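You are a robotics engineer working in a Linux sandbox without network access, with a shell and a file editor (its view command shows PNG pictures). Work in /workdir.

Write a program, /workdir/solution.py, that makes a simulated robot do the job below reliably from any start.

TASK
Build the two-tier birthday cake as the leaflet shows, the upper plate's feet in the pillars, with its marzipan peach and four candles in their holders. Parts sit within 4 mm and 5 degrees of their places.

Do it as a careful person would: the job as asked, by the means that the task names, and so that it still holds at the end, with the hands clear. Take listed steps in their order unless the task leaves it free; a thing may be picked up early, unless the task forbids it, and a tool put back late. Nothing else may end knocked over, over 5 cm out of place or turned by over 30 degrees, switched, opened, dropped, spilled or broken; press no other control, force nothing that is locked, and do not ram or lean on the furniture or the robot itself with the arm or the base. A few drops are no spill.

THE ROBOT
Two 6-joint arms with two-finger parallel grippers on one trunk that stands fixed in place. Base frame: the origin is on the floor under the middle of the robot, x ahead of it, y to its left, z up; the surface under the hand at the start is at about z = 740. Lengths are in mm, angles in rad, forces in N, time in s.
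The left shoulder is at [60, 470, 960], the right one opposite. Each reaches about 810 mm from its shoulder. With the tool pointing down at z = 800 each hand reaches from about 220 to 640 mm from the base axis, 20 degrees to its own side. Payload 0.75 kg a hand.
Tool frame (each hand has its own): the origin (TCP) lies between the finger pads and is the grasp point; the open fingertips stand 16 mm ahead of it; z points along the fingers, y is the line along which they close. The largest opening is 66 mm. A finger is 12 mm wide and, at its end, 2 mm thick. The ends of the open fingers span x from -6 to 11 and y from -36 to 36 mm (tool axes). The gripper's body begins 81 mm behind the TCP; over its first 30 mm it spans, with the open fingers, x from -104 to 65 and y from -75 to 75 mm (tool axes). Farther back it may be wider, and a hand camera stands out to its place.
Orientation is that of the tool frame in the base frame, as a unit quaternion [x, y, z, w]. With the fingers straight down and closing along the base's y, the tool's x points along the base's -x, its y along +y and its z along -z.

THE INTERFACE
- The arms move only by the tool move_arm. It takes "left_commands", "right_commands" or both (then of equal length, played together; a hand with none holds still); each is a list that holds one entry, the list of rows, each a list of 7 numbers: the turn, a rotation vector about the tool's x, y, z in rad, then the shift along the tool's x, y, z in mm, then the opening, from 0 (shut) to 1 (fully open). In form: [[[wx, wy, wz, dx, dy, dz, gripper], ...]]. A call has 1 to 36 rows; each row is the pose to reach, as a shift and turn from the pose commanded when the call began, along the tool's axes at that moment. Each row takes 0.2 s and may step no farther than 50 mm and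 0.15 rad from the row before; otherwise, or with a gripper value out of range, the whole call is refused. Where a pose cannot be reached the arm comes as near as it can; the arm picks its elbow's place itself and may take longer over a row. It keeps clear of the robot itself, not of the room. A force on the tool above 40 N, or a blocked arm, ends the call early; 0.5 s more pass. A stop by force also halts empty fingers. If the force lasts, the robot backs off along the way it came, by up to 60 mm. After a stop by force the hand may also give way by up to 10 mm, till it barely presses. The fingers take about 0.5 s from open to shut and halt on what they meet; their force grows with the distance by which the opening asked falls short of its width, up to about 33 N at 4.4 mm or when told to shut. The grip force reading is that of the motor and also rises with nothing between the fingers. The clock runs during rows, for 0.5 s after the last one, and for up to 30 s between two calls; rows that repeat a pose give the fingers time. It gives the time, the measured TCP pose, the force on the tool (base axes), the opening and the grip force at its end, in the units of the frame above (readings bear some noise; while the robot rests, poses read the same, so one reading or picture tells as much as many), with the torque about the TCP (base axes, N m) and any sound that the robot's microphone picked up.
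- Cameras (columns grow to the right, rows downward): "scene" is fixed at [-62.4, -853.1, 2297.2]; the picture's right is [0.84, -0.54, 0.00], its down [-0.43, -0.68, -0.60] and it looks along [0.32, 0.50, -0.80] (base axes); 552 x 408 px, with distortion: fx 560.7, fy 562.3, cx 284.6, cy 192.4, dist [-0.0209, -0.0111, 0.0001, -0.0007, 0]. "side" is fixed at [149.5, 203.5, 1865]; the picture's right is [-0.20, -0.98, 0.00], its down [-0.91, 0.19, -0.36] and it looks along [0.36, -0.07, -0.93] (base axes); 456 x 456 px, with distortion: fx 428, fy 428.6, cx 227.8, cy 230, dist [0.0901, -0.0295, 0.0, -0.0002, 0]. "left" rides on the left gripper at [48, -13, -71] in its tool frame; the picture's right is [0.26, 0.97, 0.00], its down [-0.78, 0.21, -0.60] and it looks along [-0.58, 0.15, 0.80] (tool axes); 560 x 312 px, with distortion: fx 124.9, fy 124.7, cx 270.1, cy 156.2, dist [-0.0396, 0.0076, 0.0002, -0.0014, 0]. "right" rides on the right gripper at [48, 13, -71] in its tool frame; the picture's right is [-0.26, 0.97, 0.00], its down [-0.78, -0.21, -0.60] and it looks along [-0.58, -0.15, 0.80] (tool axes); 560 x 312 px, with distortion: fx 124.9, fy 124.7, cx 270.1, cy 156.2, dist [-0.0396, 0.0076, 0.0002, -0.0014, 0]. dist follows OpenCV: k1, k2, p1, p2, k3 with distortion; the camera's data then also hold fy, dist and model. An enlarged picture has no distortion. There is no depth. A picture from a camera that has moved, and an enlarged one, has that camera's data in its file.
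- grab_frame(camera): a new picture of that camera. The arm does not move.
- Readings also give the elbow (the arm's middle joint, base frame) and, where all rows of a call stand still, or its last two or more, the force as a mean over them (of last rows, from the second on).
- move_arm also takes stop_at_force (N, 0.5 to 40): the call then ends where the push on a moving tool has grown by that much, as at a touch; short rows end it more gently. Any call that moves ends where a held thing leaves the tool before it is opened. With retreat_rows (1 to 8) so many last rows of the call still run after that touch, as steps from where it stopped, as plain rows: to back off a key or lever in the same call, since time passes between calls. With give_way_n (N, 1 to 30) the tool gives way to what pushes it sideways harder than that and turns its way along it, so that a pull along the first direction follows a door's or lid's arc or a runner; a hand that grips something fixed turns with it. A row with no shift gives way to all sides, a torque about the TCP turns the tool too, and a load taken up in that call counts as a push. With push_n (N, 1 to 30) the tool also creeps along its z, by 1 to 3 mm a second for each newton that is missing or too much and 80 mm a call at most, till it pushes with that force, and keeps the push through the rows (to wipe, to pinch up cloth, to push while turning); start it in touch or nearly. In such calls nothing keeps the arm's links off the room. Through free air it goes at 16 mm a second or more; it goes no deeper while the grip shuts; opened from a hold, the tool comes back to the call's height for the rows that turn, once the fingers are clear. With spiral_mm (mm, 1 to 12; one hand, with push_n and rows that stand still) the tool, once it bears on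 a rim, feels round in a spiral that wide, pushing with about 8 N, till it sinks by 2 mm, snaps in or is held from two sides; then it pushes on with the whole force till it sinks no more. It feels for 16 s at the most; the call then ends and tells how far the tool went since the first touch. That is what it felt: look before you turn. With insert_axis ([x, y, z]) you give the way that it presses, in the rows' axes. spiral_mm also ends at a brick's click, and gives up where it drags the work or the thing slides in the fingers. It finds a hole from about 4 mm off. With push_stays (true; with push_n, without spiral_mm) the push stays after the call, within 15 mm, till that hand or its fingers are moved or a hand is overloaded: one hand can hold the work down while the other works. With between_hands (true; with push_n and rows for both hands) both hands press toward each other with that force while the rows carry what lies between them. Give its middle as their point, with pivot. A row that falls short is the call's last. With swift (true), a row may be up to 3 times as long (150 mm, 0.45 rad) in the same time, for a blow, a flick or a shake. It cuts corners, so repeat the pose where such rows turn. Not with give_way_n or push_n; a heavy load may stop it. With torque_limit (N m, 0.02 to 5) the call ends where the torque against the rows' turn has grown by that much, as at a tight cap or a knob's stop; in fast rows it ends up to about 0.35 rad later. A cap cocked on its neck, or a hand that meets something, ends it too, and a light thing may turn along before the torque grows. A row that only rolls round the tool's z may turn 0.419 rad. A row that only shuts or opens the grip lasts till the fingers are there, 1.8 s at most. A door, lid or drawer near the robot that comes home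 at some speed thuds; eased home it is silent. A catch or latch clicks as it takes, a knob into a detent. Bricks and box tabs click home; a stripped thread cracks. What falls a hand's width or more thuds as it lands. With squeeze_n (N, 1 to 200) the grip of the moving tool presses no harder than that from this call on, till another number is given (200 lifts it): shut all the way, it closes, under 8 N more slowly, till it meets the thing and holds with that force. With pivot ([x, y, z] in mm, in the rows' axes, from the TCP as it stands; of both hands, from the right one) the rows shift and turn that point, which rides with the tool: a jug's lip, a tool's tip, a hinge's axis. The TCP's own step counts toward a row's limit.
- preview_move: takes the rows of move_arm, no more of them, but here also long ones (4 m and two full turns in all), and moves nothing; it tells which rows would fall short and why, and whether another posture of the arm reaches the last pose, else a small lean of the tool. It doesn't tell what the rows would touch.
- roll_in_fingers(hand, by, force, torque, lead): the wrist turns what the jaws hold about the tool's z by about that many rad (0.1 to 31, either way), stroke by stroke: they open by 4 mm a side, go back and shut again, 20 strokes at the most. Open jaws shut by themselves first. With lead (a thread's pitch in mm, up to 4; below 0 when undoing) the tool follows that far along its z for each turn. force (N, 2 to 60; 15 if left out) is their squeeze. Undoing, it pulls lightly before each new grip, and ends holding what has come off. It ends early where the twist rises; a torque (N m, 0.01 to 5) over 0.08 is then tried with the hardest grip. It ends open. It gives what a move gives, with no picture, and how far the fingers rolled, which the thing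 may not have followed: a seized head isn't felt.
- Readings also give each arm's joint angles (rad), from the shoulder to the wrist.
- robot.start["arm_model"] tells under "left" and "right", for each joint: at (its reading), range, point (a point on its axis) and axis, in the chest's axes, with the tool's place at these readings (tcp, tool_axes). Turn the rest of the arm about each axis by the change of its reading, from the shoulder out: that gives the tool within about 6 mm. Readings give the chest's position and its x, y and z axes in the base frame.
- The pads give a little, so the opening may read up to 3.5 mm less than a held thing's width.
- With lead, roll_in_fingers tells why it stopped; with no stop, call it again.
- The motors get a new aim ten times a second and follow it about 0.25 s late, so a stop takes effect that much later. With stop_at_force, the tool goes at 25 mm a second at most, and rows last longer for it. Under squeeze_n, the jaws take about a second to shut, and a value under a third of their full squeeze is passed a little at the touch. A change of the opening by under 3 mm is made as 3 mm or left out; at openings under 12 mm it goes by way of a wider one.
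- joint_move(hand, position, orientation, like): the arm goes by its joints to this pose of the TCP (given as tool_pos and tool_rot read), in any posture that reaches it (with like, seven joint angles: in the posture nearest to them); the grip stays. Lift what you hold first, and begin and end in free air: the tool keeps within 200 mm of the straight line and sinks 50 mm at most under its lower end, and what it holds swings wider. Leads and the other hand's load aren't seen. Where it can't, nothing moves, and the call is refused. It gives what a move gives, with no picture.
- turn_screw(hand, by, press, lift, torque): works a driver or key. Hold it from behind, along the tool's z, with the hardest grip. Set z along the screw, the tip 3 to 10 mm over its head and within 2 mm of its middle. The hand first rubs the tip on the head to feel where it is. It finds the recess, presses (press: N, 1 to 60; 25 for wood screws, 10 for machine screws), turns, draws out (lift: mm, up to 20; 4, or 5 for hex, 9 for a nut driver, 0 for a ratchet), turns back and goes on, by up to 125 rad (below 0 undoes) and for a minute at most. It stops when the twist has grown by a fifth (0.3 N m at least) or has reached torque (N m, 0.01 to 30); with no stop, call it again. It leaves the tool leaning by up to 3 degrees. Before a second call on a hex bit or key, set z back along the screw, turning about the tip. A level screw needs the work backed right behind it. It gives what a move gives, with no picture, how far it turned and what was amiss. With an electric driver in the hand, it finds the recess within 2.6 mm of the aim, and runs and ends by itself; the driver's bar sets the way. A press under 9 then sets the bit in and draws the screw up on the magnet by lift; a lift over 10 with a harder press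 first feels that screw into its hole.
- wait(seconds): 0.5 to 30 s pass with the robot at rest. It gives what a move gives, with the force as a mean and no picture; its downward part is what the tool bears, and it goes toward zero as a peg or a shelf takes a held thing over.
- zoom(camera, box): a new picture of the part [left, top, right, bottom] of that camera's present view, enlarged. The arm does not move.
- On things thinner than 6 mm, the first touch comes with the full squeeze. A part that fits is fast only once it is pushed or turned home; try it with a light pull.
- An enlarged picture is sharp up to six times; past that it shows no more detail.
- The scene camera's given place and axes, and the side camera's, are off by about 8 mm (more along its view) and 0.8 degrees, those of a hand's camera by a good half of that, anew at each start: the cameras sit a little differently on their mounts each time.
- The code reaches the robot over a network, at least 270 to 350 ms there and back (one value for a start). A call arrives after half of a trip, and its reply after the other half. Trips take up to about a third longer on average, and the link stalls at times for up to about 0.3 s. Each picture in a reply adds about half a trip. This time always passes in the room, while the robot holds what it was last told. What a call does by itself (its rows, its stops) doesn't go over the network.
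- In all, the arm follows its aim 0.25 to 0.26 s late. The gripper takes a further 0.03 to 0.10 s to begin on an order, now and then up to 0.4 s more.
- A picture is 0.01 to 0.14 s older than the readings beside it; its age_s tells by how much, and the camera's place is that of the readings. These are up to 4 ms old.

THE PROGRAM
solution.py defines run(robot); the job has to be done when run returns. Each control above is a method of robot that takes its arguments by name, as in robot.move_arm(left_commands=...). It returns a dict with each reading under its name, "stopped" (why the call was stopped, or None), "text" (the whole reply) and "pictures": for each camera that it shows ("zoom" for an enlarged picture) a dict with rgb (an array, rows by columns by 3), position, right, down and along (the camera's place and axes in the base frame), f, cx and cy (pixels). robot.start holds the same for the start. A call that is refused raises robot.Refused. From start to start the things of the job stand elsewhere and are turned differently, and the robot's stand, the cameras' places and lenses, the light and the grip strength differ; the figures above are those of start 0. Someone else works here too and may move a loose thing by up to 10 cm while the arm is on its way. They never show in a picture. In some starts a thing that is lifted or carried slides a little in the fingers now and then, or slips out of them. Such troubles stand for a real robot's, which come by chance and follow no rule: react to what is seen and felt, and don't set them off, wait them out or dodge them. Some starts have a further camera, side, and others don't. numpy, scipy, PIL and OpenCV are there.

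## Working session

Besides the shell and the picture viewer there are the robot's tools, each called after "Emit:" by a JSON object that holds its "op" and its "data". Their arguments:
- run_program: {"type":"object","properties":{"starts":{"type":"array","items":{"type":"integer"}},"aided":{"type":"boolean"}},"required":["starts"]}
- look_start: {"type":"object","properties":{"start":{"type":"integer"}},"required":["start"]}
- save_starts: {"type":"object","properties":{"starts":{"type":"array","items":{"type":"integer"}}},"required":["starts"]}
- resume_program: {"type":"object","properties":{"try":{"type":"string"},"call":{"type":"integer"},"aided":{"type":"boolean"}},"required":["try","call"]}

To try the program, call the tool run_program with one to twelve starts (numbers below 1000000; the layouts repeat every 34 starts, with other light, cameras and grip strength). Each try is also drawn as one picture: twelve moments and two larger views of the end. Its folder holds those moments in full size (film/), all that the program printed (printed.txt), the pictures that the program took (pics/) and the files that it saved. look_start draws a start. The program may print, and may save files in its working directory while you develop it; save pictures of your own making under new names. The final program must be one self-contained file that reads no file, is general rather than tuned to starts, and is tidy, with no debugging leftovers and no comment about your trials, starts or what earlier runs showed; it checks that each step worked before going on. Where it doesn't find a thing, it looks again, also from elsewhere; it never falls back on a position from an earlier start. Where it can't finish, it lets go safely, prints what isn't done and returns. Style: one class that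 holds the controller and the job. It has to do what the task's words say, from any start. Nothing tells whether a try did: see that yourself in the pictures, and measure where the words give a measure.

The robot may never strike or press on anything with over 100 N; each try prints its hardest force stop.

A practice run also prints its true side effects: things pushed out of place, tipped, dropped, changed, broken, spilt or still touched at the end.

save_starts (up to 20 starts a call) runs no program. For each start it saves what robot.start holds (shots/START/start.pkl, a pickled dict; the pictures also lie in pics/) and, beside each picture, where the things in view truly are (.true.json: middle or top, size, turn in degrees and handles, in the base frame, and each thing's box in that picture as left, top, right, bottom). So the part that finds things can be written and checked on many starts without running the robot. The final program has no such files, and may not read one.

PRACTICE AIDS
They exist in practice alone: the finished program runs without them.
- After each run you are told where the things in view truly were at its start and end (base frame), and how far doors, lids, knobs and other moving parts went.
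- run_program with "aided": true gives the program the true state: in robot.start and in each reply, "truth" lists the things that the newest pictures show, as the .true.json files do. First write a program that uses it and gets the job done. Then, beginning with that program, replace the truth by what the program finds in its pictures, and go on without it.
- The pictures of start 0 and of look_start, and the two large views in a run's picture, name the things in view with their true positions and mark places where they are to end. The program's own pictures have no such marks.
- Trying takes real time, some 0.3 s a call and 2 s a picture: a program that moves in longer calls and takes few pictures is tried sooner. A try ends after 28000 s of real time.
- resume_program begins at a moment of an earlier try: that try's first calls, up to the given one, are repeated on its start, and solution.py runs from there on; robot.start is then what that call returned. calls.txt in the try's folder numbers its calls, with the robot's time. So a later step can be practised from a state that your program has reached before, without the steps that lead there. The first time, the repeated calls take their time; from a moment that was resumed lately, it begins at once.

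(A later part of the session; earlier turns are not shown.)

Emit:
{"op": "run_program", "data": {"starts": [1,5,10,13]}}

```text
start 1: the program ran to its end; ended at 831 s after 622 calls; force stops 0; side effects: none; picture: runs/040_start1/film.png
truly, at the start (base frame, mm): cake pillar middle [415.0, 265.0, 803.0], turned -91.0 degrees; cake pillar middle [415.0, 215.0, 803.0], turned -91.0 degrees; cake pillar middle [465.0, 264.0, 803.0], turned -91.0 degrees; cake pillar middle [465.0, 214.0, 803.0], turned -91.0 degrees; small cake middle [473.0, 388.0, 804.0], turned -83.0 degrees; candle holder middle [556.0, -305.0, 748.0], turned 139.0 degrees; birthday candle middle [509.0, -163.0, 776.0], turned -90.0 degrees; candle holder middle [396.0, -166.0, 748.0], turned 23.0 degrees; birthday candle middle [509.0, -208.0, 776.0], turned -90.0 degrees; candle holder middle [536.0, -131.0, 748.0], turned 68.0 degrees; birthday candle middle [509.0, -253.0, 776.0], turned -90.0 degrees; candle holder middle [550.0, -177.0, 748.0], turned 1.0 degrees; birthday candle middle [509.0, -298.0, 776.0], turned -90.0 degrees; marzipan peach middle [418.0, -196.0, 755.0], turned -115.0 degrees; pillar block middle [440.0, 239.0, 760.0], turned -91.0 degrees; large cake middle [529.0, 30.0, 781.0], turned -90.0 degrees
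truly, at the end (base frame, mm): cake pillar middle [486.0, -13.0, 815.0], turned 150.0 degrees; cake pillar middle [571.0, -13.0, 815.0], turned 156.0 degrees; cake pillar middle [487.0, 72.0, 815.0], turned -93.0 degrees; cake pillar middle [571.0, 72.0, 815.0], turned 173.0 degrees; small cake middle [477.0, 380.0, 805.0], turned -61.0 degrees; candle holder middle [556.0, -305.0, 748.0], turned 139.0 degrees; birthday candle middle [509.0, -163.0, 776.0], turned -90.0 degrees; candle holder middle [396.0, -166.0, 748.0], turned 23.0 degrees; birthday candle middle [509.0, -208.0, 776.0], turned -90.0 degrees; candle holder middle [536.0, -131.0, 748.0], turned 68.0 degrees; birthday candle middle [509.0, -253.0, 776.0], turned -90.0 degrees; candle holder middle [550.0, -177.0, 748.0], turned 1.0 degrees; birthday candle middle [509.0, -298.0, 776.0], turned -90.0 degrees; marzipan peach middle [418.0, -196.0, 755.0], turned -115.0 degrees; wooden riser middle [473.0, 388.0, 763.0], turned -83.0 degrees; pillar block middle [456.0, 221.0, 760.0], turned -89.0 degrees
#519 v94 SETBACK there is no room to take the plate ['stack', 'plate_way']
 #544 v100 SETBACK there is no room to take the plate ['stack', 'plate_way']
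 #571 v106 SETBACK there is no room to take the plate ['stack', 'plate_way']
 #596 v112 SETBACK there is no room to take the plate ['stack', 'plate_way']
 #622 v118 SETBACK there is no room to take the plate ['stack', 'plate_way']

start 5: the program ran to its end; ended at 1933 s after 1486 calls; force stops 0; side effects: none; picture: runs/040_start5/film.png
truly, at the start (base frame, mm): cake pillar middle [505.0, 402.0, 803.0], turned -105.0 degrees; cake pillar middle [492.0, 353.0, 803.0], turned -105.0 degrees; cake pillar middle [554.0, 389.0, 803.0], turned -105.0 degrees; cake pillar middle [541.0, 341.0, 803.0], turned -105.0 degrees; small cake middle [491.0, 524.0, 804.0], turned -92.0 degrees; candle holder middle [421.0, -250.0, 748.0], turned -75.0 degrees; birthday candle middle [526.0, -7.0, 776.0], turned -69.0 degrees; candle holder middle [372.0, 204.0, 748.0], turned 39.0 degrees; birthday candle middle [542.0, -49.0, 776.0], turned -69.0 degrees; candle holder middle [367.0, -118.0, 748.0], turned 66.0 degrees; birthday candle middle [557.0, -91.0, 776.0], turned -69.0 degrees; candle holder middle [442.0, 15.0, 755.0], turned -134.0 degrees; birthday candle middle [573.0, -133.0, 776.0], turned -69.0 degrees; marzipan peach middle [367.0, 152.0, 749.0], turned 12.0 degrees; candle block middle [533.0, -97.0, 753.0], turned -69.0 degrees; large cake middle [529.0, 180.0, 781.0], turned -90.0 degrees
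truly, at the end (base frame, mm): cake pillar middle [572.0, 137.0, 815.0], turned -161.0 degrees; cake pillar middle [572.0, 222.0, 815.0], turned -146.0 degrees; cake pillar middle [487.0, 222.0, 815.0], turned 161.0 degrees; cake pillar middle [487.0, 137.0, 815.0], turned 174.0 degrees; small cake middle [530.0, 178.0, 891.0], turned -180.0 degrees; candle holder middle [529.0, 147.0, 917.0], turned 140.0 degrees; birthday candle middle [561.0, 178.0, 952.0], turned -149.0 degrees; candle holder middle [561.0, 178.0, 917.0], turned -50.0 degrees; birthday candle middle [529.0, 146.0, 952.0], turned -120.0 degrees; candle holder middle [529.0, 209.0, 917.0], turned 12.0 degrees; birthday candle middle [529.0, 209.0, 952.0], turned -127.0 degrees; candle holder middle [499.0, 178.0, 917.0], turned 61.0 degrees; birthday candle middle [499.0, 178.0, 952.0], turned -61.0 degrees; marzipan peach middle [530.0, 178.0, 923.0], turned 76.0 degrees; large cake middle [529.0, 180.0, 781.0], turned -90.0 degrees; pillar block middle [524.0, 372.0, 760.0], turned -105.0 degrees
#1448 v197 SETBACK the holder does not lie as it did ['fill', 'fetch', 'pick']
 ValueError: cannot reshape array of size 0 into shape (0,2)

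start 10: the program ran to its end; ended at 823 s after 613 calls; force stops 0; side effects: pc peach is still touched; picture: runs/040_start10/film.png
truly, at the start (base frame, mm): cake pillar middle [363.0, 294.0, 803.0], turned -92.0 degrees; cake pillar middle [362.0, 244.0, 803.0], turned -92.0 degrees; cake pillar middle [413.0, 292.0, 803.0], turned -92.0 degrees; cake pillar middle [412.0, 242.0, 803.0], turned -92.0 degrees; small cake middle [515.0, 447.0, 804.0], turned -58.0 degrees; candle holder middle [576.0, -192.0, 748.0], turned -8.0 degrees; birthday candle middle [475.0, -122.0, 776.0], turned -85.0 degrees; candle holder middle [369.0, -63.0, 748.0], turned 54.0 degrees; birthday candle middle [479.0, -167.0, 776.0], turned -85.0 degrees; candle holder middle [624.0, -59.0, 748.0], turned -95.0 degrees; birthday candle middle [482.0, -212.0, 776.0], turned -85.0 degrees; candle holder middle [365.0, 60.0, 748.0], turned 160.0 degrees; birthday candle middle [486.0, -257.0, 776.0], turned -85.0 degrees; marzipan peach middle [655.0, -159.0, 761.0], turned 167.0 degrees; pillar block middle [388.0, 268.0, 760.0], turned -92.0 degrees; peach wedge middle [473.0, -705.0, 751.0], turned 0.0 degrees
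truly, at the end (base frame, mm): cake pillar middle [486.0, 122.0, 815.0], turned 106.0 degrees; cake pillar middle [571.0, 37.0, 815.0], turned 144.0 degrees; cake pillar middle [486.0, 37.0, 815.0], turned 73.0 degrees; cake pillar middle [571.0, 122.0, 815.0], turned -86.0 degrees; small cake middle [528.0, 79.0, 891.0], turned -90.0 degrees; candle holder middle [576.0, -192.0, 748.0], turned -8.0 degrees; candle holder middle [369.0, -63.0, 748.0], turned 54.0 degrees; birthday candle middle [479.0, -167.0, 776.0], turned -85.0 degrees; candle holder middle [624.0, -59.0, 748.0], turned -95.0 degrees; birthday candle middle [482.0, -212.0, 776.0], turned -85.0 degrees; candle holder middle [365.0, 60.0, 748.0], turned 160.0 degrees; birthday candle middle [486.0, -257.0, 776.0], turned -85.0 degrees; marzipan peach middle [650.0, -161.0, 812.0], turned 165.0 degrees; birthday cake leaflet middle [764.0, -182.0, 873.0], turned -95.0 degrees; candle block middle [457.0, -211.0, 753.0], turned -85.0 degrees; large cake middle [529.0, 80.0, 781.0], turned -90.0 degrees
#604 v95 SETBACK there is no place to lay the peach down ['fill', 'lay_down']
 #607 v95 SETBACK there is no place to lay the peach down ['let_go', 'lay_down']
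 #609 v95 SETBACK there is no place to lay the peach down ['let_go', 'lay_down']
 #611 v95 SETBACK there is no place to lay the peach down ['let_go', 'lay_down']
 #613 v95 SETBACK there is no place to lay the peach down ['let_go', 'lay_down']

start 13: the program ran to its end; ended at 1997 s after 1530 calls; force stops 0; side effects: none; picture: runs/040_start13/film.png
truly, at the start (base frame, mm): cake pillar middle [533.0, 293.0, 803.0], turned -102.0 degrees; cake pillar middle [523.0, 244.0, 803.0], turned -102.0 degrees; cake pillar middle [582.0, 282.0, 803.0], turned -102.0 degrees; cake pillar middle [572.0, 233.0, 803.0], turned -102.0 degrees; small cake middle [599.0, 428.0, 804.0], turned -91.0 degrees; candle holder middle [643.0, -231.0, 748.0], turned 145.0 degrees; birthday candle middle [569.0, -138.0, 776.0], turned -92.0 degrees; candle holder middle [527.0, -414.0, 748.0], turned 98.0 degrees; birthday candle middle [567.0, -183.0, 776.0], turned -92.0 degrees; candle holder middle [562.0, -422.0, 748.0], turned 116.0 degrees; birthday candle middle [565.0, -228.0, 776.0], turned -92.0 degrees; candle holder middle [457.0, -389.0, 748.0], turned 93.0 degrees; birthday candle middle [564.0, -273.0, 776.0], turned -92.0 degrees; marzipan peach middle [386.0, -246.0, 749.0], turned 137.0 degrees; large cake middle [579.0, 30.0, 781.0], turned -90.0 degrees; pillar block middle [552.0, 263.0, 760.0], turned -102.0 degrees
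truly, at the end (base frame, mm): cake pillar middle [537.0, -13.0, 815.0], turned -165.0 degrees; cake pillar middle [622.0, -13.0, 815.0], turned -116.0 degrees; cake pillar middle [537.0, 72.0, 815.0], turned -89.0 degrees; cake pillar middle [622.0, 72.0, 815.0], turned -169.0 degrees; small cake middle [580.0, 29.0, 891.0], turned -90.0 degrees; candle holder middle [549.0, 29.0, 917.0], turned 100.0 degrees; birthday candle middle [612.0, 28.0, 952.0], turned -37.0 degrees; candle holder middle [580.0, 60.0, 917.0], turned 43.0 degrees; birthday candle middle [581.0, -3.0, 952.0], turned -73.0 degrees; candle holder middle [612.0, 28.0, 917.0], turned 52.0 degrees; birthday candle middle [549.0, 29.0, 952.0], turned -64.0 degrees; candle holder middle [581.0, -3.0, 917.0], turned 164.0 degrees; birthday candle middle [581.0, 60.0, 952.0], turned -53.0 degrees; marzipan peach middle [580.0, 28.0, 923.0], turned 104.0 degrees; pillar block middle [552.0, 265.0, 760.0], turned -101.0 degrees; wooden riser middle [600.0, 428.0, 763.0], turned -92.0 degrees
#1200 v166 SETBACK the candle does not go into its seat ['fill', 'insert']
 #1291 v176 SETBACK the holder does not lie as it did ['fill', 'fetch', 'pick']
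 #1319 v182 SETBACK no holder is within reach ['fill', 'fetch']
 The cake is built.
```

```bash
cd /workdir; for k in 1 5 10 13; do tail -1 runs/040_start$k/log.txt; done; echo; grep -v 'split\|   at \|confirm pillar' runs/040_start1/log.txt | cut -c1-150 | sed -n '/surveyed/,/#544/p'
```

```text
#622 v118 MARK 949 s cpu 81
#1486 v205 MARK 2380 s cpu 203
#613 v95 MARK 1446 s cpu 59
#1530 v212 MARK 2435 s cpu 154

#233 v56 surveyed {'pillar block': [434.4, 243.2], 'candle block': [483.0, -246.5], 'leaflet': [700.6, -163.8]}
#233 v56 MARK 320 s cpu 37
#233 v56 PICK pillar left [409.2, 218.4, 838.0] t0.0@0 worth 4.59 w16.0 slope 25 inpart 25 head 23 camup False
#244 v57  f18 pick pillar [408.8, 219.1, 837.4] t0.0@0 [0.57] d [-0.4  0.7 -0.6]
#259 v57  gap 15.9 27.5
#259 v57 INSERT pillar 0 head -66 [567.72  -7.36 822.  ] [ 0.61  0.83  1.22 -1.54 -0.52  1.38]
#267 v58  track large cake [-0.11 -0.02  0.   -0.08] [0.76]
#271 v60  f19 sight_load pillar [566.9, -5.7, 932.5] t0.4@102 [0.77 0.56] d [-0.2  1.2 -0.8]
#277 v62  f20 sight_load pillar [568.2, -8.1, 919.3] t0.6@-102 [0.77 0.56] d [ 0.7 -0.3  1.2]
#285 v62  release [567.1, -7.4, 859.5] t0.3@-41
#292 v64 MARK 416 s cpu 41
#292 v64 PICK pillar left [459.2, 217.9, 838.0] t0.0@0 worth 4.59 w16.0 slope 25 inpart 25 head 11 camup False
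#301 v65  f22 pick pillar [458.7, 219.4, 837.4] t0.0@0 [0.48] d [-0.5  1.5 -0.6]
#312 v65  gap 17.0 27.6
#312 v65 INSERT pillar 1 head -84 [567.06  77.41 822.  ] [ 0.39  0.84  1.2   1.42  0.92 -1.84]
#322 v66  track large cake [-0.42  0.18  0.    0.1 ] [0.87]
#326 v68  f23 sight_load pillar [566.2, 79.2, 926.7] t1.5@-101 [0.79 0.58] d [ 0.9  0.4 -0.6]
#334 v70  f24 sight_load pillar [566.4, 79.0, 915.0] t0.6@-172 [0.76 0.6 ] d [ 0.5  1.2 -2.2]
#348 v70  release [567.7, 77.4, 861.8] t0.4@116
#355 v72 MARK 523 s cpu 46
#355 v72 PICK pillar left [409.7, 268.4, 838.0] t0.0@0 worth 4.59 w16.0 slope 25 inpart 25 head 23 camup False
#365 v73  f26 pick pillar [408.9, 269.8, 837.6] t0.0@0 [0.58] d [-0.8  1.3 -0.4]
#377 v73  gap 16.2 27.5
#377 v73 INSERT pillar 3 head -96 [482.36  -7.82 822.  ] [ 0.57  0.83  1.21  1.41  0.94 -1.86]
#386 v74  track large cake [-0.   -0.52  0.   -0.19] [0.7]
#389 v76  f27 sight_load pillar [482.6, -7.3, 928.9] t1.3@-66 [0.78 0.53] d [ 0.5  0.1 -0.8]
#396 v78  f28 sight_load pillar [481.2, -8.0, 917.8] t0.2@179 [0.82 0.59] d [-0.4 -0.   0.2]
#407 v78  release [482.5, -8.8, 861.1] t0.4@75
#414 v80 MARK 629 s cpu 51
#414 v80 PICK pillar left [459.7, 267.9, 838.0] t0.0@0 worth 4.59 w16.0 slope 25 inpart 25 head -1 camup False
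#423 v81  f30 pick pillar [459.6, 269.5, 837.9] t0.0@0 [0.51] d [-0.1  1.6 -0.1]
#435 v81  gap 14.6 28.0
#435 v81 INSERT pillar 2 head -0 [481.86  76.65 822.  ] [ 1.02  0.62  1.63 -1.47  0.85  2.14]
#444 v82  track large cake [ 0.37  0.81  0.   -0.05] [0.63]
#447 v84  f31 sight_load pillar [483.0, 78.7, 931.2] t1.1@-16 [0.7  0.56] d [0.5 1.  0.5]
#450 v86  f32 sight_load pillar [482.7, 76.6, 919.4] t0.1@-110 [0.72 0.59] d [ 0.4 -0.7  1.7]
#458 v86  release [482.4, 77.0, 860.8] t0.1@130
#465 v88 MARK 713 s cpu 55
#476 v90  track large cake [-0.35 -0.65  0.06  0.03] [0.7 0.6]
#483 v92  track small cake [-0.15 -0.01 -0.87  0.18] [0.69 0.81]
#483 v92 PLATE -1 head 42->-87 twist 31 worth 0.29 [465.64 392.09 832.13]
#519 v94  track small cake [  4.22  -8.15  -0.9  -68.12] [0.72 0.79]
#519 v94 SETBACK there is no room to take the plate ['stack', 'plate_way']
#529 v96  track large cake [-0.52  0.07 -0.19 89.81] [0.63 0.69]
#536 v98  track large cake [   0.34   -0.22   -0.03 -179.72] [0.7  0.55]
#544 v100  track small cake [ 0.15  0.44 -0.08 -0.04] [0.8 0.6]
```

```bash
cd /workdir; grep -v 'split\|confirm peach' runs/040_start13/log.txt | cut -c1-130 | awk '{n=substr($1,2)+0} n>=1150 && n<=1345 && (n<1201 || !/   at /)'; echo;  grep -v 'split\|confirm peach\|   at ' runs/040_start5/log.txt | cut -c1-130 | awk '{n=substr($1,2)+0} n>=1405 || n==0'
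```

```text
#1154 v160  f69 confirm candle [579.9, -4.9, 962.1] t0.0@0 [0.6  0.67] d [ 0.7 -0.2  0.5]
#1154 v160 MARK 1823 s cpu 99
#1154 v160 PICK candle right [563.9, -230.1, 786.0] t0.0@0 worth 4.43 w6.0 slope 25 inpart 25 head -21 camup False
#1162 v161  f70 pick candle [564.2, -229.6, 786.6] t0.0@0 [0.83] d [0.3 0.5 0.6]
#1166 v161   at [-0.2 -0.  -0.3] 0.2
#1172 v161  gap 4.8 22.5
#1172 v161 INSERT candle 0 head 24 [579.37  57.34 921.58] [ 0.93  0.9   0.81 -0.97  0.54  1.11]
#1180 v162  track small cake [ 0.66 -0.77  0.   -0.44] [0.43]
#1186 v164  f71 sight_load candle [580.6, 56.1, 987.8] t0.4@-3 [0.57 0.6 ] d [-0.4 -0.1 -1.1]
#1188 v164   at [ 0.1  0.1 -0. ] 0.3
#1190 v166  f72 sight_load candle [580.9, 56.0, 977.4] t0.7@129 [0.58 0.58] d [ 0.5 -0.6  0.8]
#1198 v166   at [-0.2 -0.1 -0.5] 0.4
#1200 v166   at [ 0.2 -0.   3.8] 0.1
#1200 v166 SETBACK the candle does not go into its seat ['fill', 'insert']
#1221 v166  release [350.8, 51.3, 750.2] t90.7@-85
#1242 v168  track small cake [-0.64  0.82  0.56  0.17] [0.57 0.49]
#1242 v168  f74 confirm holder [548.0, 27.2, 927.1] t0.0@0 [0.58 0.53] d [-0.3  0.6  0.5]
#1242 v168  f75 confirm holder [610.3, 26.9, 929.3] t0.0@0 [0.38 0.41] d [0.  0.7 2.7]
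#1250 v170  f76 study holder [610.9, 25.9, 937.6] t15.5@6 [0.5  0.69] d [ 0.6 -1.   8.3]
#1250 v170  f77 study holder [610.2, 26.4, 928.8] t165.0@105 [0.34 0.24] d global
#1250 v170  f78 confirm holder [579.4, 57.6, 927.0] t0.0@0 [0.57 0.62] d [-0.1  0.2  0.3]
#1250 v170  f79 confirm holder [575.1, -0.9, 929.3] t0.0@0 [0.4  0.25] d [-3.9  3.7  2.7]
#1265 v172  f80 study holder [579.3, -5.0, 927.0] t2.6@169 [0.4  0.45] d [ 4.2 -4.1 -2.4]
#1265 v172  f81 study holder [577.7, -5.4, 929.3] t172.9@-166 [0.31 0.3 ] d global
#1270 v173  f82 study holder [580.0, -4.5, 926.9] t2.9@-135 [0.42 0.36 0.39] d [ 4.8 -3.6 -2.4]
#1270 v173  f83 study holder [578.4, -0.7, 933.6] t61.7@-65 [0.26 0.13 0.36] d global
#1270 v173  f84 confirm candle [610.4, 26.2, 961.8] t0.0@0 [0.6  0.53] d [ 0.1 -0.  -0.3]
#1270 v173  f85 confirm candle [579.2, -4.4, 962.0] t0.0@0 [0.74 0.72] d [ 0.1  0.2 -0.1]
#1284 v175  f86 study candle [355.9, 12.7, 742.4] t89.6@-85 [0.85 0.9 ] d [ 1.4  1.2 -7.3]
#1284 v175  f87 study candle [355.9, 12.6, 742.4] t89.6@-85 [0.85 0.9 ] d global
#1284 v175 PICK holder left [610.9, 25.9, 937.6] t15.5@6 worth 2.85 w15.0 slope 39 inpart 25 head -20 camup False
#1291 v176  f88 pick holder [608.3, 27.3, 929.5] t15.5@6 [0.28] d [-2.6  1.5 -8.1]
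#1291 v176  gap 23.7 0.2
#1291 v176 SETBACK the holder does not lie as it did ['fill', 'fetch', 'pick']
#1303 v178  track small cake [ 0.28 -0.56  0.38 -0.2 ] [0.53 0.5 ]
#1303 v178  f90 confirm holder [548.9, 26.4, 926.6] t0.0@0 [0.59 0.59] d [ 0.3  0.3 -0.4]
#1303 v178  f91 confirm holder [579.8, 57.5, 927.4] t0.0@0 [0.51 0.58] d [-0.1  0.7  0.3]
#1303 v178  f92 confirm holder [580.2, -4.9, 927.7] t0.0@0 [0.42 0.4 ] d [1.  0.3 0.7]
#1303 v178  f93 confirm candle [610.9, 25.4, 961.2] t0.0@0 [0.63 0.5 ] d [ 0.3 -0.1 -1.3]
#1303 v178  f94 confirm candle [579.5, -5.6, 962.1] t0.0@0 [0.57 0.53] d [ 0.3 -0.4 -0.5]
#1310 v180  f95 study holder [611.8, 23.9, 931.2] t35.3@138 [0.48 0.25] d [ 0.8 -1.9 -6.4]
#1310 v180  f96 study holder [603.5, 30.3, 940.1] t152.1@147 [0.35 0.18] d global
#1315 v181  f97 study holder [610.6, 25.8, 927.0] t3.3@-122 [0.43 0.33 0.35] d [ -0.3  -0.  -10.6]
#1315 v181  f98 study holder [610.6, 26.4, 928.2] t176.0@131 [0.24 0.29 0.32] d global
#1319 v182  f99 study holder [610.8, 25.8, 926.9] t2.8@178 [0.44 0.32 0.36 0.38] d [ -0.1  -0.  -10.7]
#1319 v182  f100 study holder [610.5, 25.9, 927.0] t2.6@-153 [0.36 0.24 0.32 0.33] d global
#1319 v182 SETBACK no holder is within reach ['fill', 'fetch']
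#1330 v184  track small cake [ 0.21  0.31 -0.46  0.18] [0.52 0.5 ]
#1330 v184  f102 confirm holder [548.8, 26.7, 926.1] t0.0@0 [0.56 0.63] d [-0.   0.3 -0.5]
#1330 v184  f103 confirm holder [611.5, 25.7, 927.8] t0.0@0 [0.39 0.42] d [ 0.7 -0.2  1.2]
#1330 v184  f104 confirm holder [580.0, 57.3, 926.9] t0.0@0 [0.56 0.6 ] d [-0.1  0.2  0.4]
#1330 v184  f105 confirm holder [579.0, -5.1, 927.0] t0.0@0 [0.39 0.4 ] d [-0.5 -0.3  0.4]
#1330 v184  f106 confirm candle [610.8, 25.9, 961.2] t0.0@0 [0.63 0.49] d [-0.   0.  -0.9]
#1330 v184  f107 confirm candle [579.9, -4.7, 961.5] t0.0@0 [0.68 0.53] d [ 0.4  0.1 -0.5]
#1330 v184 PICK candle right [561.8, -275.0, 786.0] t0.0@0 worth 4.43 w6.0 slope 15 inpart 15 head -15 camup False
#1341 v185  f108 pick candle [561.8, -274.9, 786.4] t0.0@0 [0.82] d [0.  0.2 0.4]

#1405 v188  f98 study holder [530.7, 145.9, 927.3] t29.6@-144 [0.69 0.23] d [ 3.5  0.2 -1.8]
#1405 v188  f99 study holder [519.2, 146.2, 942.1] t144.8@177 [0.36 0.26] d global
#1412 v189  f100 study holder [526.9, 145.6, 937.4] t14.4@-102 [0.66 0.3  0.52] d [-0.2 -0.1  8.4]
#1412 v189  f101 study holder [527.6, 147.9, 927.3] t100.2@-33 [0.19 0.31 0.26] d global
#1412 v189  f102 confirm holder [498.0, 176.0, 930.2] t0.0@0 [0.65 0.31] d [ 1.4 -1.6  3.6]
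#1419 v191  f103 study holder [485.9, 166.6, 932.5] t35.9@130 [0.24 0.24] d [-12.2  -9.4   2.3]
#1419 v191  f104 study holder [527.5, 208.3, 939.5] t179.7@148 [0.34 0.35] d global
#1424 v192  f105 study holder [493.0, 185.0, 896.2] t54.0@-55 [0.09 0.14 0.48] d [ -5.    9.1 -33.9]
#1424 v192  f106 study holder [528.1, 205.4, 934.3] t64.5@105 [0.33 0.23 0.25] d global
#1429 v193  f107 study holder [497.0, 178.0, 927.1] t5.7@-126 [0.32 0.43 0.14 0.38] d [-1.   2.1 -3. ]
#1429 v193  f108 study holder [527.3, 208.3, 939.7] t179.5@128 [0.34 0.35 0.4  0.3 ] d global
#1429 v193  f109 confirm holder [563.4, 174.1, 927.8] t0.0@0 [0.79 0.33] d [ 4.8 -3.1  1.3]
#1437 v195  f110 study holder [558.8, 177.6, 926.6] t1.3@-96 [0.44 0.49] d [-4.7  3.5 -1.2]
#1437 v195  f111 study holder [558.7, 177.4, 939.5] t178.9@172 [0.35 0.34] d global
#1441 v196  f112 study holder [558.8, 177.6, 926.9] t1.0@-92 [0.42 0.49 0.47] d [-4.6  3.5 -0.9]
#1441 v196  f113 study holder [557.4, 177.2, 939.6] t162.8@18 [0.28 0.33 0.33] d global
#1441 v196  f114 confirm candle [526.8, 145.6, 961.2] t0.0@0 [0.49 0.6 ] d [-0.6 -0.8 -0.8]
#1441 v196  f115 confirm candle [497.2, 178.7, 961.6] t0.0@0 [0.35 0.57] d [ 0.6  1.1 -0.4]
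#1441 v196  f116 confirm candle [558.5, 176.9, 961.9] t0.0@0 [0.52 0.75] d [-0.1 -0.3 -0.2]
#1441 v196  f117 confirm candle [527.3, 208.2, 960.8] t0.0@0 [0.43 0.57] d [-0.6 -0.2 -1.3]
#1441 v196 PICK holder left [526.9, 145.6, 937.4] t14.4@-102 worth 3.10 w15.0 slope 15 inpart 25 head 36 camup False
#1448 v197  f118 pick holder [528.4, 148.0, 927.8] t14.4@-102 [0.27] d [ 1.4  2.4 -9.5]
#1448 v197  gap 24.1 0.0
#1448 v197 SETBACK the holder does not lie as it did ['fill', 'fetch', 'pick']
#1460 v199  track small cake [0.27 0.41 0.23 0.7 ] [0.51 0.52]
#1460 v199  f120 confirm holder [559.5, 178.6, 933.4] t0.0@0 [0.75 0.39] d [0.6 0.7 6.6]
#1467 v201  f121 study holder [570.7, 177.6, 932.5] t92.5@-26 [0.85 0.65] d [11.2 -1.  -0.9]
#1467 v201  f122 study holder [559.6, 178.0, 930.7] t149.8@11 [0.3  0.36] d global
#1467 v201  f123 confirm candle [527.0, 145.9, 962.4] t0.0@0 [0.3  0.51] d [-1.1 -0.9  0.1]
#1467 v201  f124 confirm candle [496.7, 177.3, 961.7] t0.0@0 [0.31 0.49] d [-0.2 -0.4 -0.6]
#1467 v201  f125 confirm candle [558.2, 176.8, 961.8] t0.0@0 [0.39 0.5 ] d [-0.7 -1.1 -0.5]
#1467 v201  f126 confirm candle [526.9, 208.0, 961.3] t0.0@0 [0.48 0.56] d [-0.8 -0.8 -1. ]
#1474 v203  f127 study holder [528.9, 145.3, 927.6] t18.1@149 [0.52 0.39] d [ 2.  -0.3 -9.7]
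#1474 v203  f128 study holder [526.9, 146.0, 928.2] t169.8@-19 [0.33 0.33] d global
#1479 v204  f129 study holder [527.4, 146.7, 926.5] t3.7@-102 [0.41 0.4  0.42] d [  0.5   1.1 -10.9]
#1479 v204  f130 study holder [527.7, 146.3, 928.1] t171.8@-148 [0.34 0.31 0.29] d global
#1479 v204 PICK holder left [527.3, 208.3, 939.7] t179.5@128 worth 0.54 w15.0 slope 5 inpart -5 head -99 camup False
#1486 v205  gap 24.1 0.0
rkdir/dev.py", line 92, in _spy
    r=_fit(*a,**k);last[0]=r[1];return r
  File "/workdir/cake.py", line 466, in fit_outline
    shares = sum(agreement(shape, view, frames, width) for view, width in zip(views, widths))
  File "/workdir/cake.py", line 466, in <genexpr>
    shares = sum(agreement(shape, view, frames, width) for view, width in zip(views, widths))
                 ~~~~~~~~~^^^^^^^^^^^^^^^^^^^^^^^^^^^^
  File "/workdir/cake.py", line 436, in agreement
    inner, outer = colours_at(view, outward(frames, np.array([points - depth * normals, points + width * normals])))
                   ~~~~~~~~~~^^^^^^^^^^^^^^^^^^^^^^^^^^^^^^^^^^^^^^^^^^^^^^^^^^^^^^^^^^^^^^^^^^^^^^^^^^^^^^^^^^^^^^^
  File "/workdir/cake.py", line 269, in colours_at
    pixels = project(view, points).astype(np.float32).reshape(-1, points.shape[-2], 2)
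ValueError: cannot reshape array of size 0 into shape (0,2)

#1486 v205 MARK 2380 s cpu 203
```

```bash
cd /workdir; wc -l src/*.py; cat build.py; cat mk.py; cat ed.py
```

```text
  220 src/10_geometry.py
  131 src/20_vision.py
  117 src/25_outline.py
  112 src/30_solids.py
  132 src/35_things.py
  206 src/40_motion.py
  274 src/50_survey.py
  195 src/60_parts.py
  143 src/70_plate.py
   54 src/80_job.py
 1584 total
import glob,sys
t=''.join(open(f).read() for f in sorted(glob.glob('/workdir/src/*.py')))
open('/workdir/cake.py','w').write(t)
compile(t,'cake.py','exec')
import sys
st=repr(sys.argv[1]+'.pkl') if sys.argv[1]!='-' else 'None';extra=sys.argv[3] if len(sys.argv)>3 else 's.go()'
open('/workdir/solution.py','w').write(f'''import sys,os,contextlib; sys.path.insert(0,'/workdir')
from dev import *
def run(robot):
    with contextlib.redirect_stdout(open('log.txt','w')):
        s=Dev(robot,{st});s.budget={sys.argv[2]};{extra}
    print(*[l for l in open('log.txt') if 'SETBACK' in l or 'Error' in l or 'built' in l or 'Not in' in l])
''')
import glob
def sub(a,b,n=1):
    hits=[f for f in sorted(glob.glob('/workdir/src/*.py')) if a in open(f).read()]
    assert len(hits)>=1,('missing',a[:80])
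    tot=sum(open(f).read().count(a) for f in hits)
    assert n==0 or tot==n,('count',tot,a[:80])
    for f in hits: t=open(f).read();open(f,'w').write(t.replace(a,b))
def between(a,z,b):
    f=[f for f in sorted(glob.glob('/workdir/src/*.py')) if a in open(f).read()];assert len(f)==1,(a,f)
    t=open(f[0]).read();i=t.index(a);j=t.index(z,i+len(a)) if z else len(t);open(f[0],'w').write(t[:i]+b+t[j:])
```

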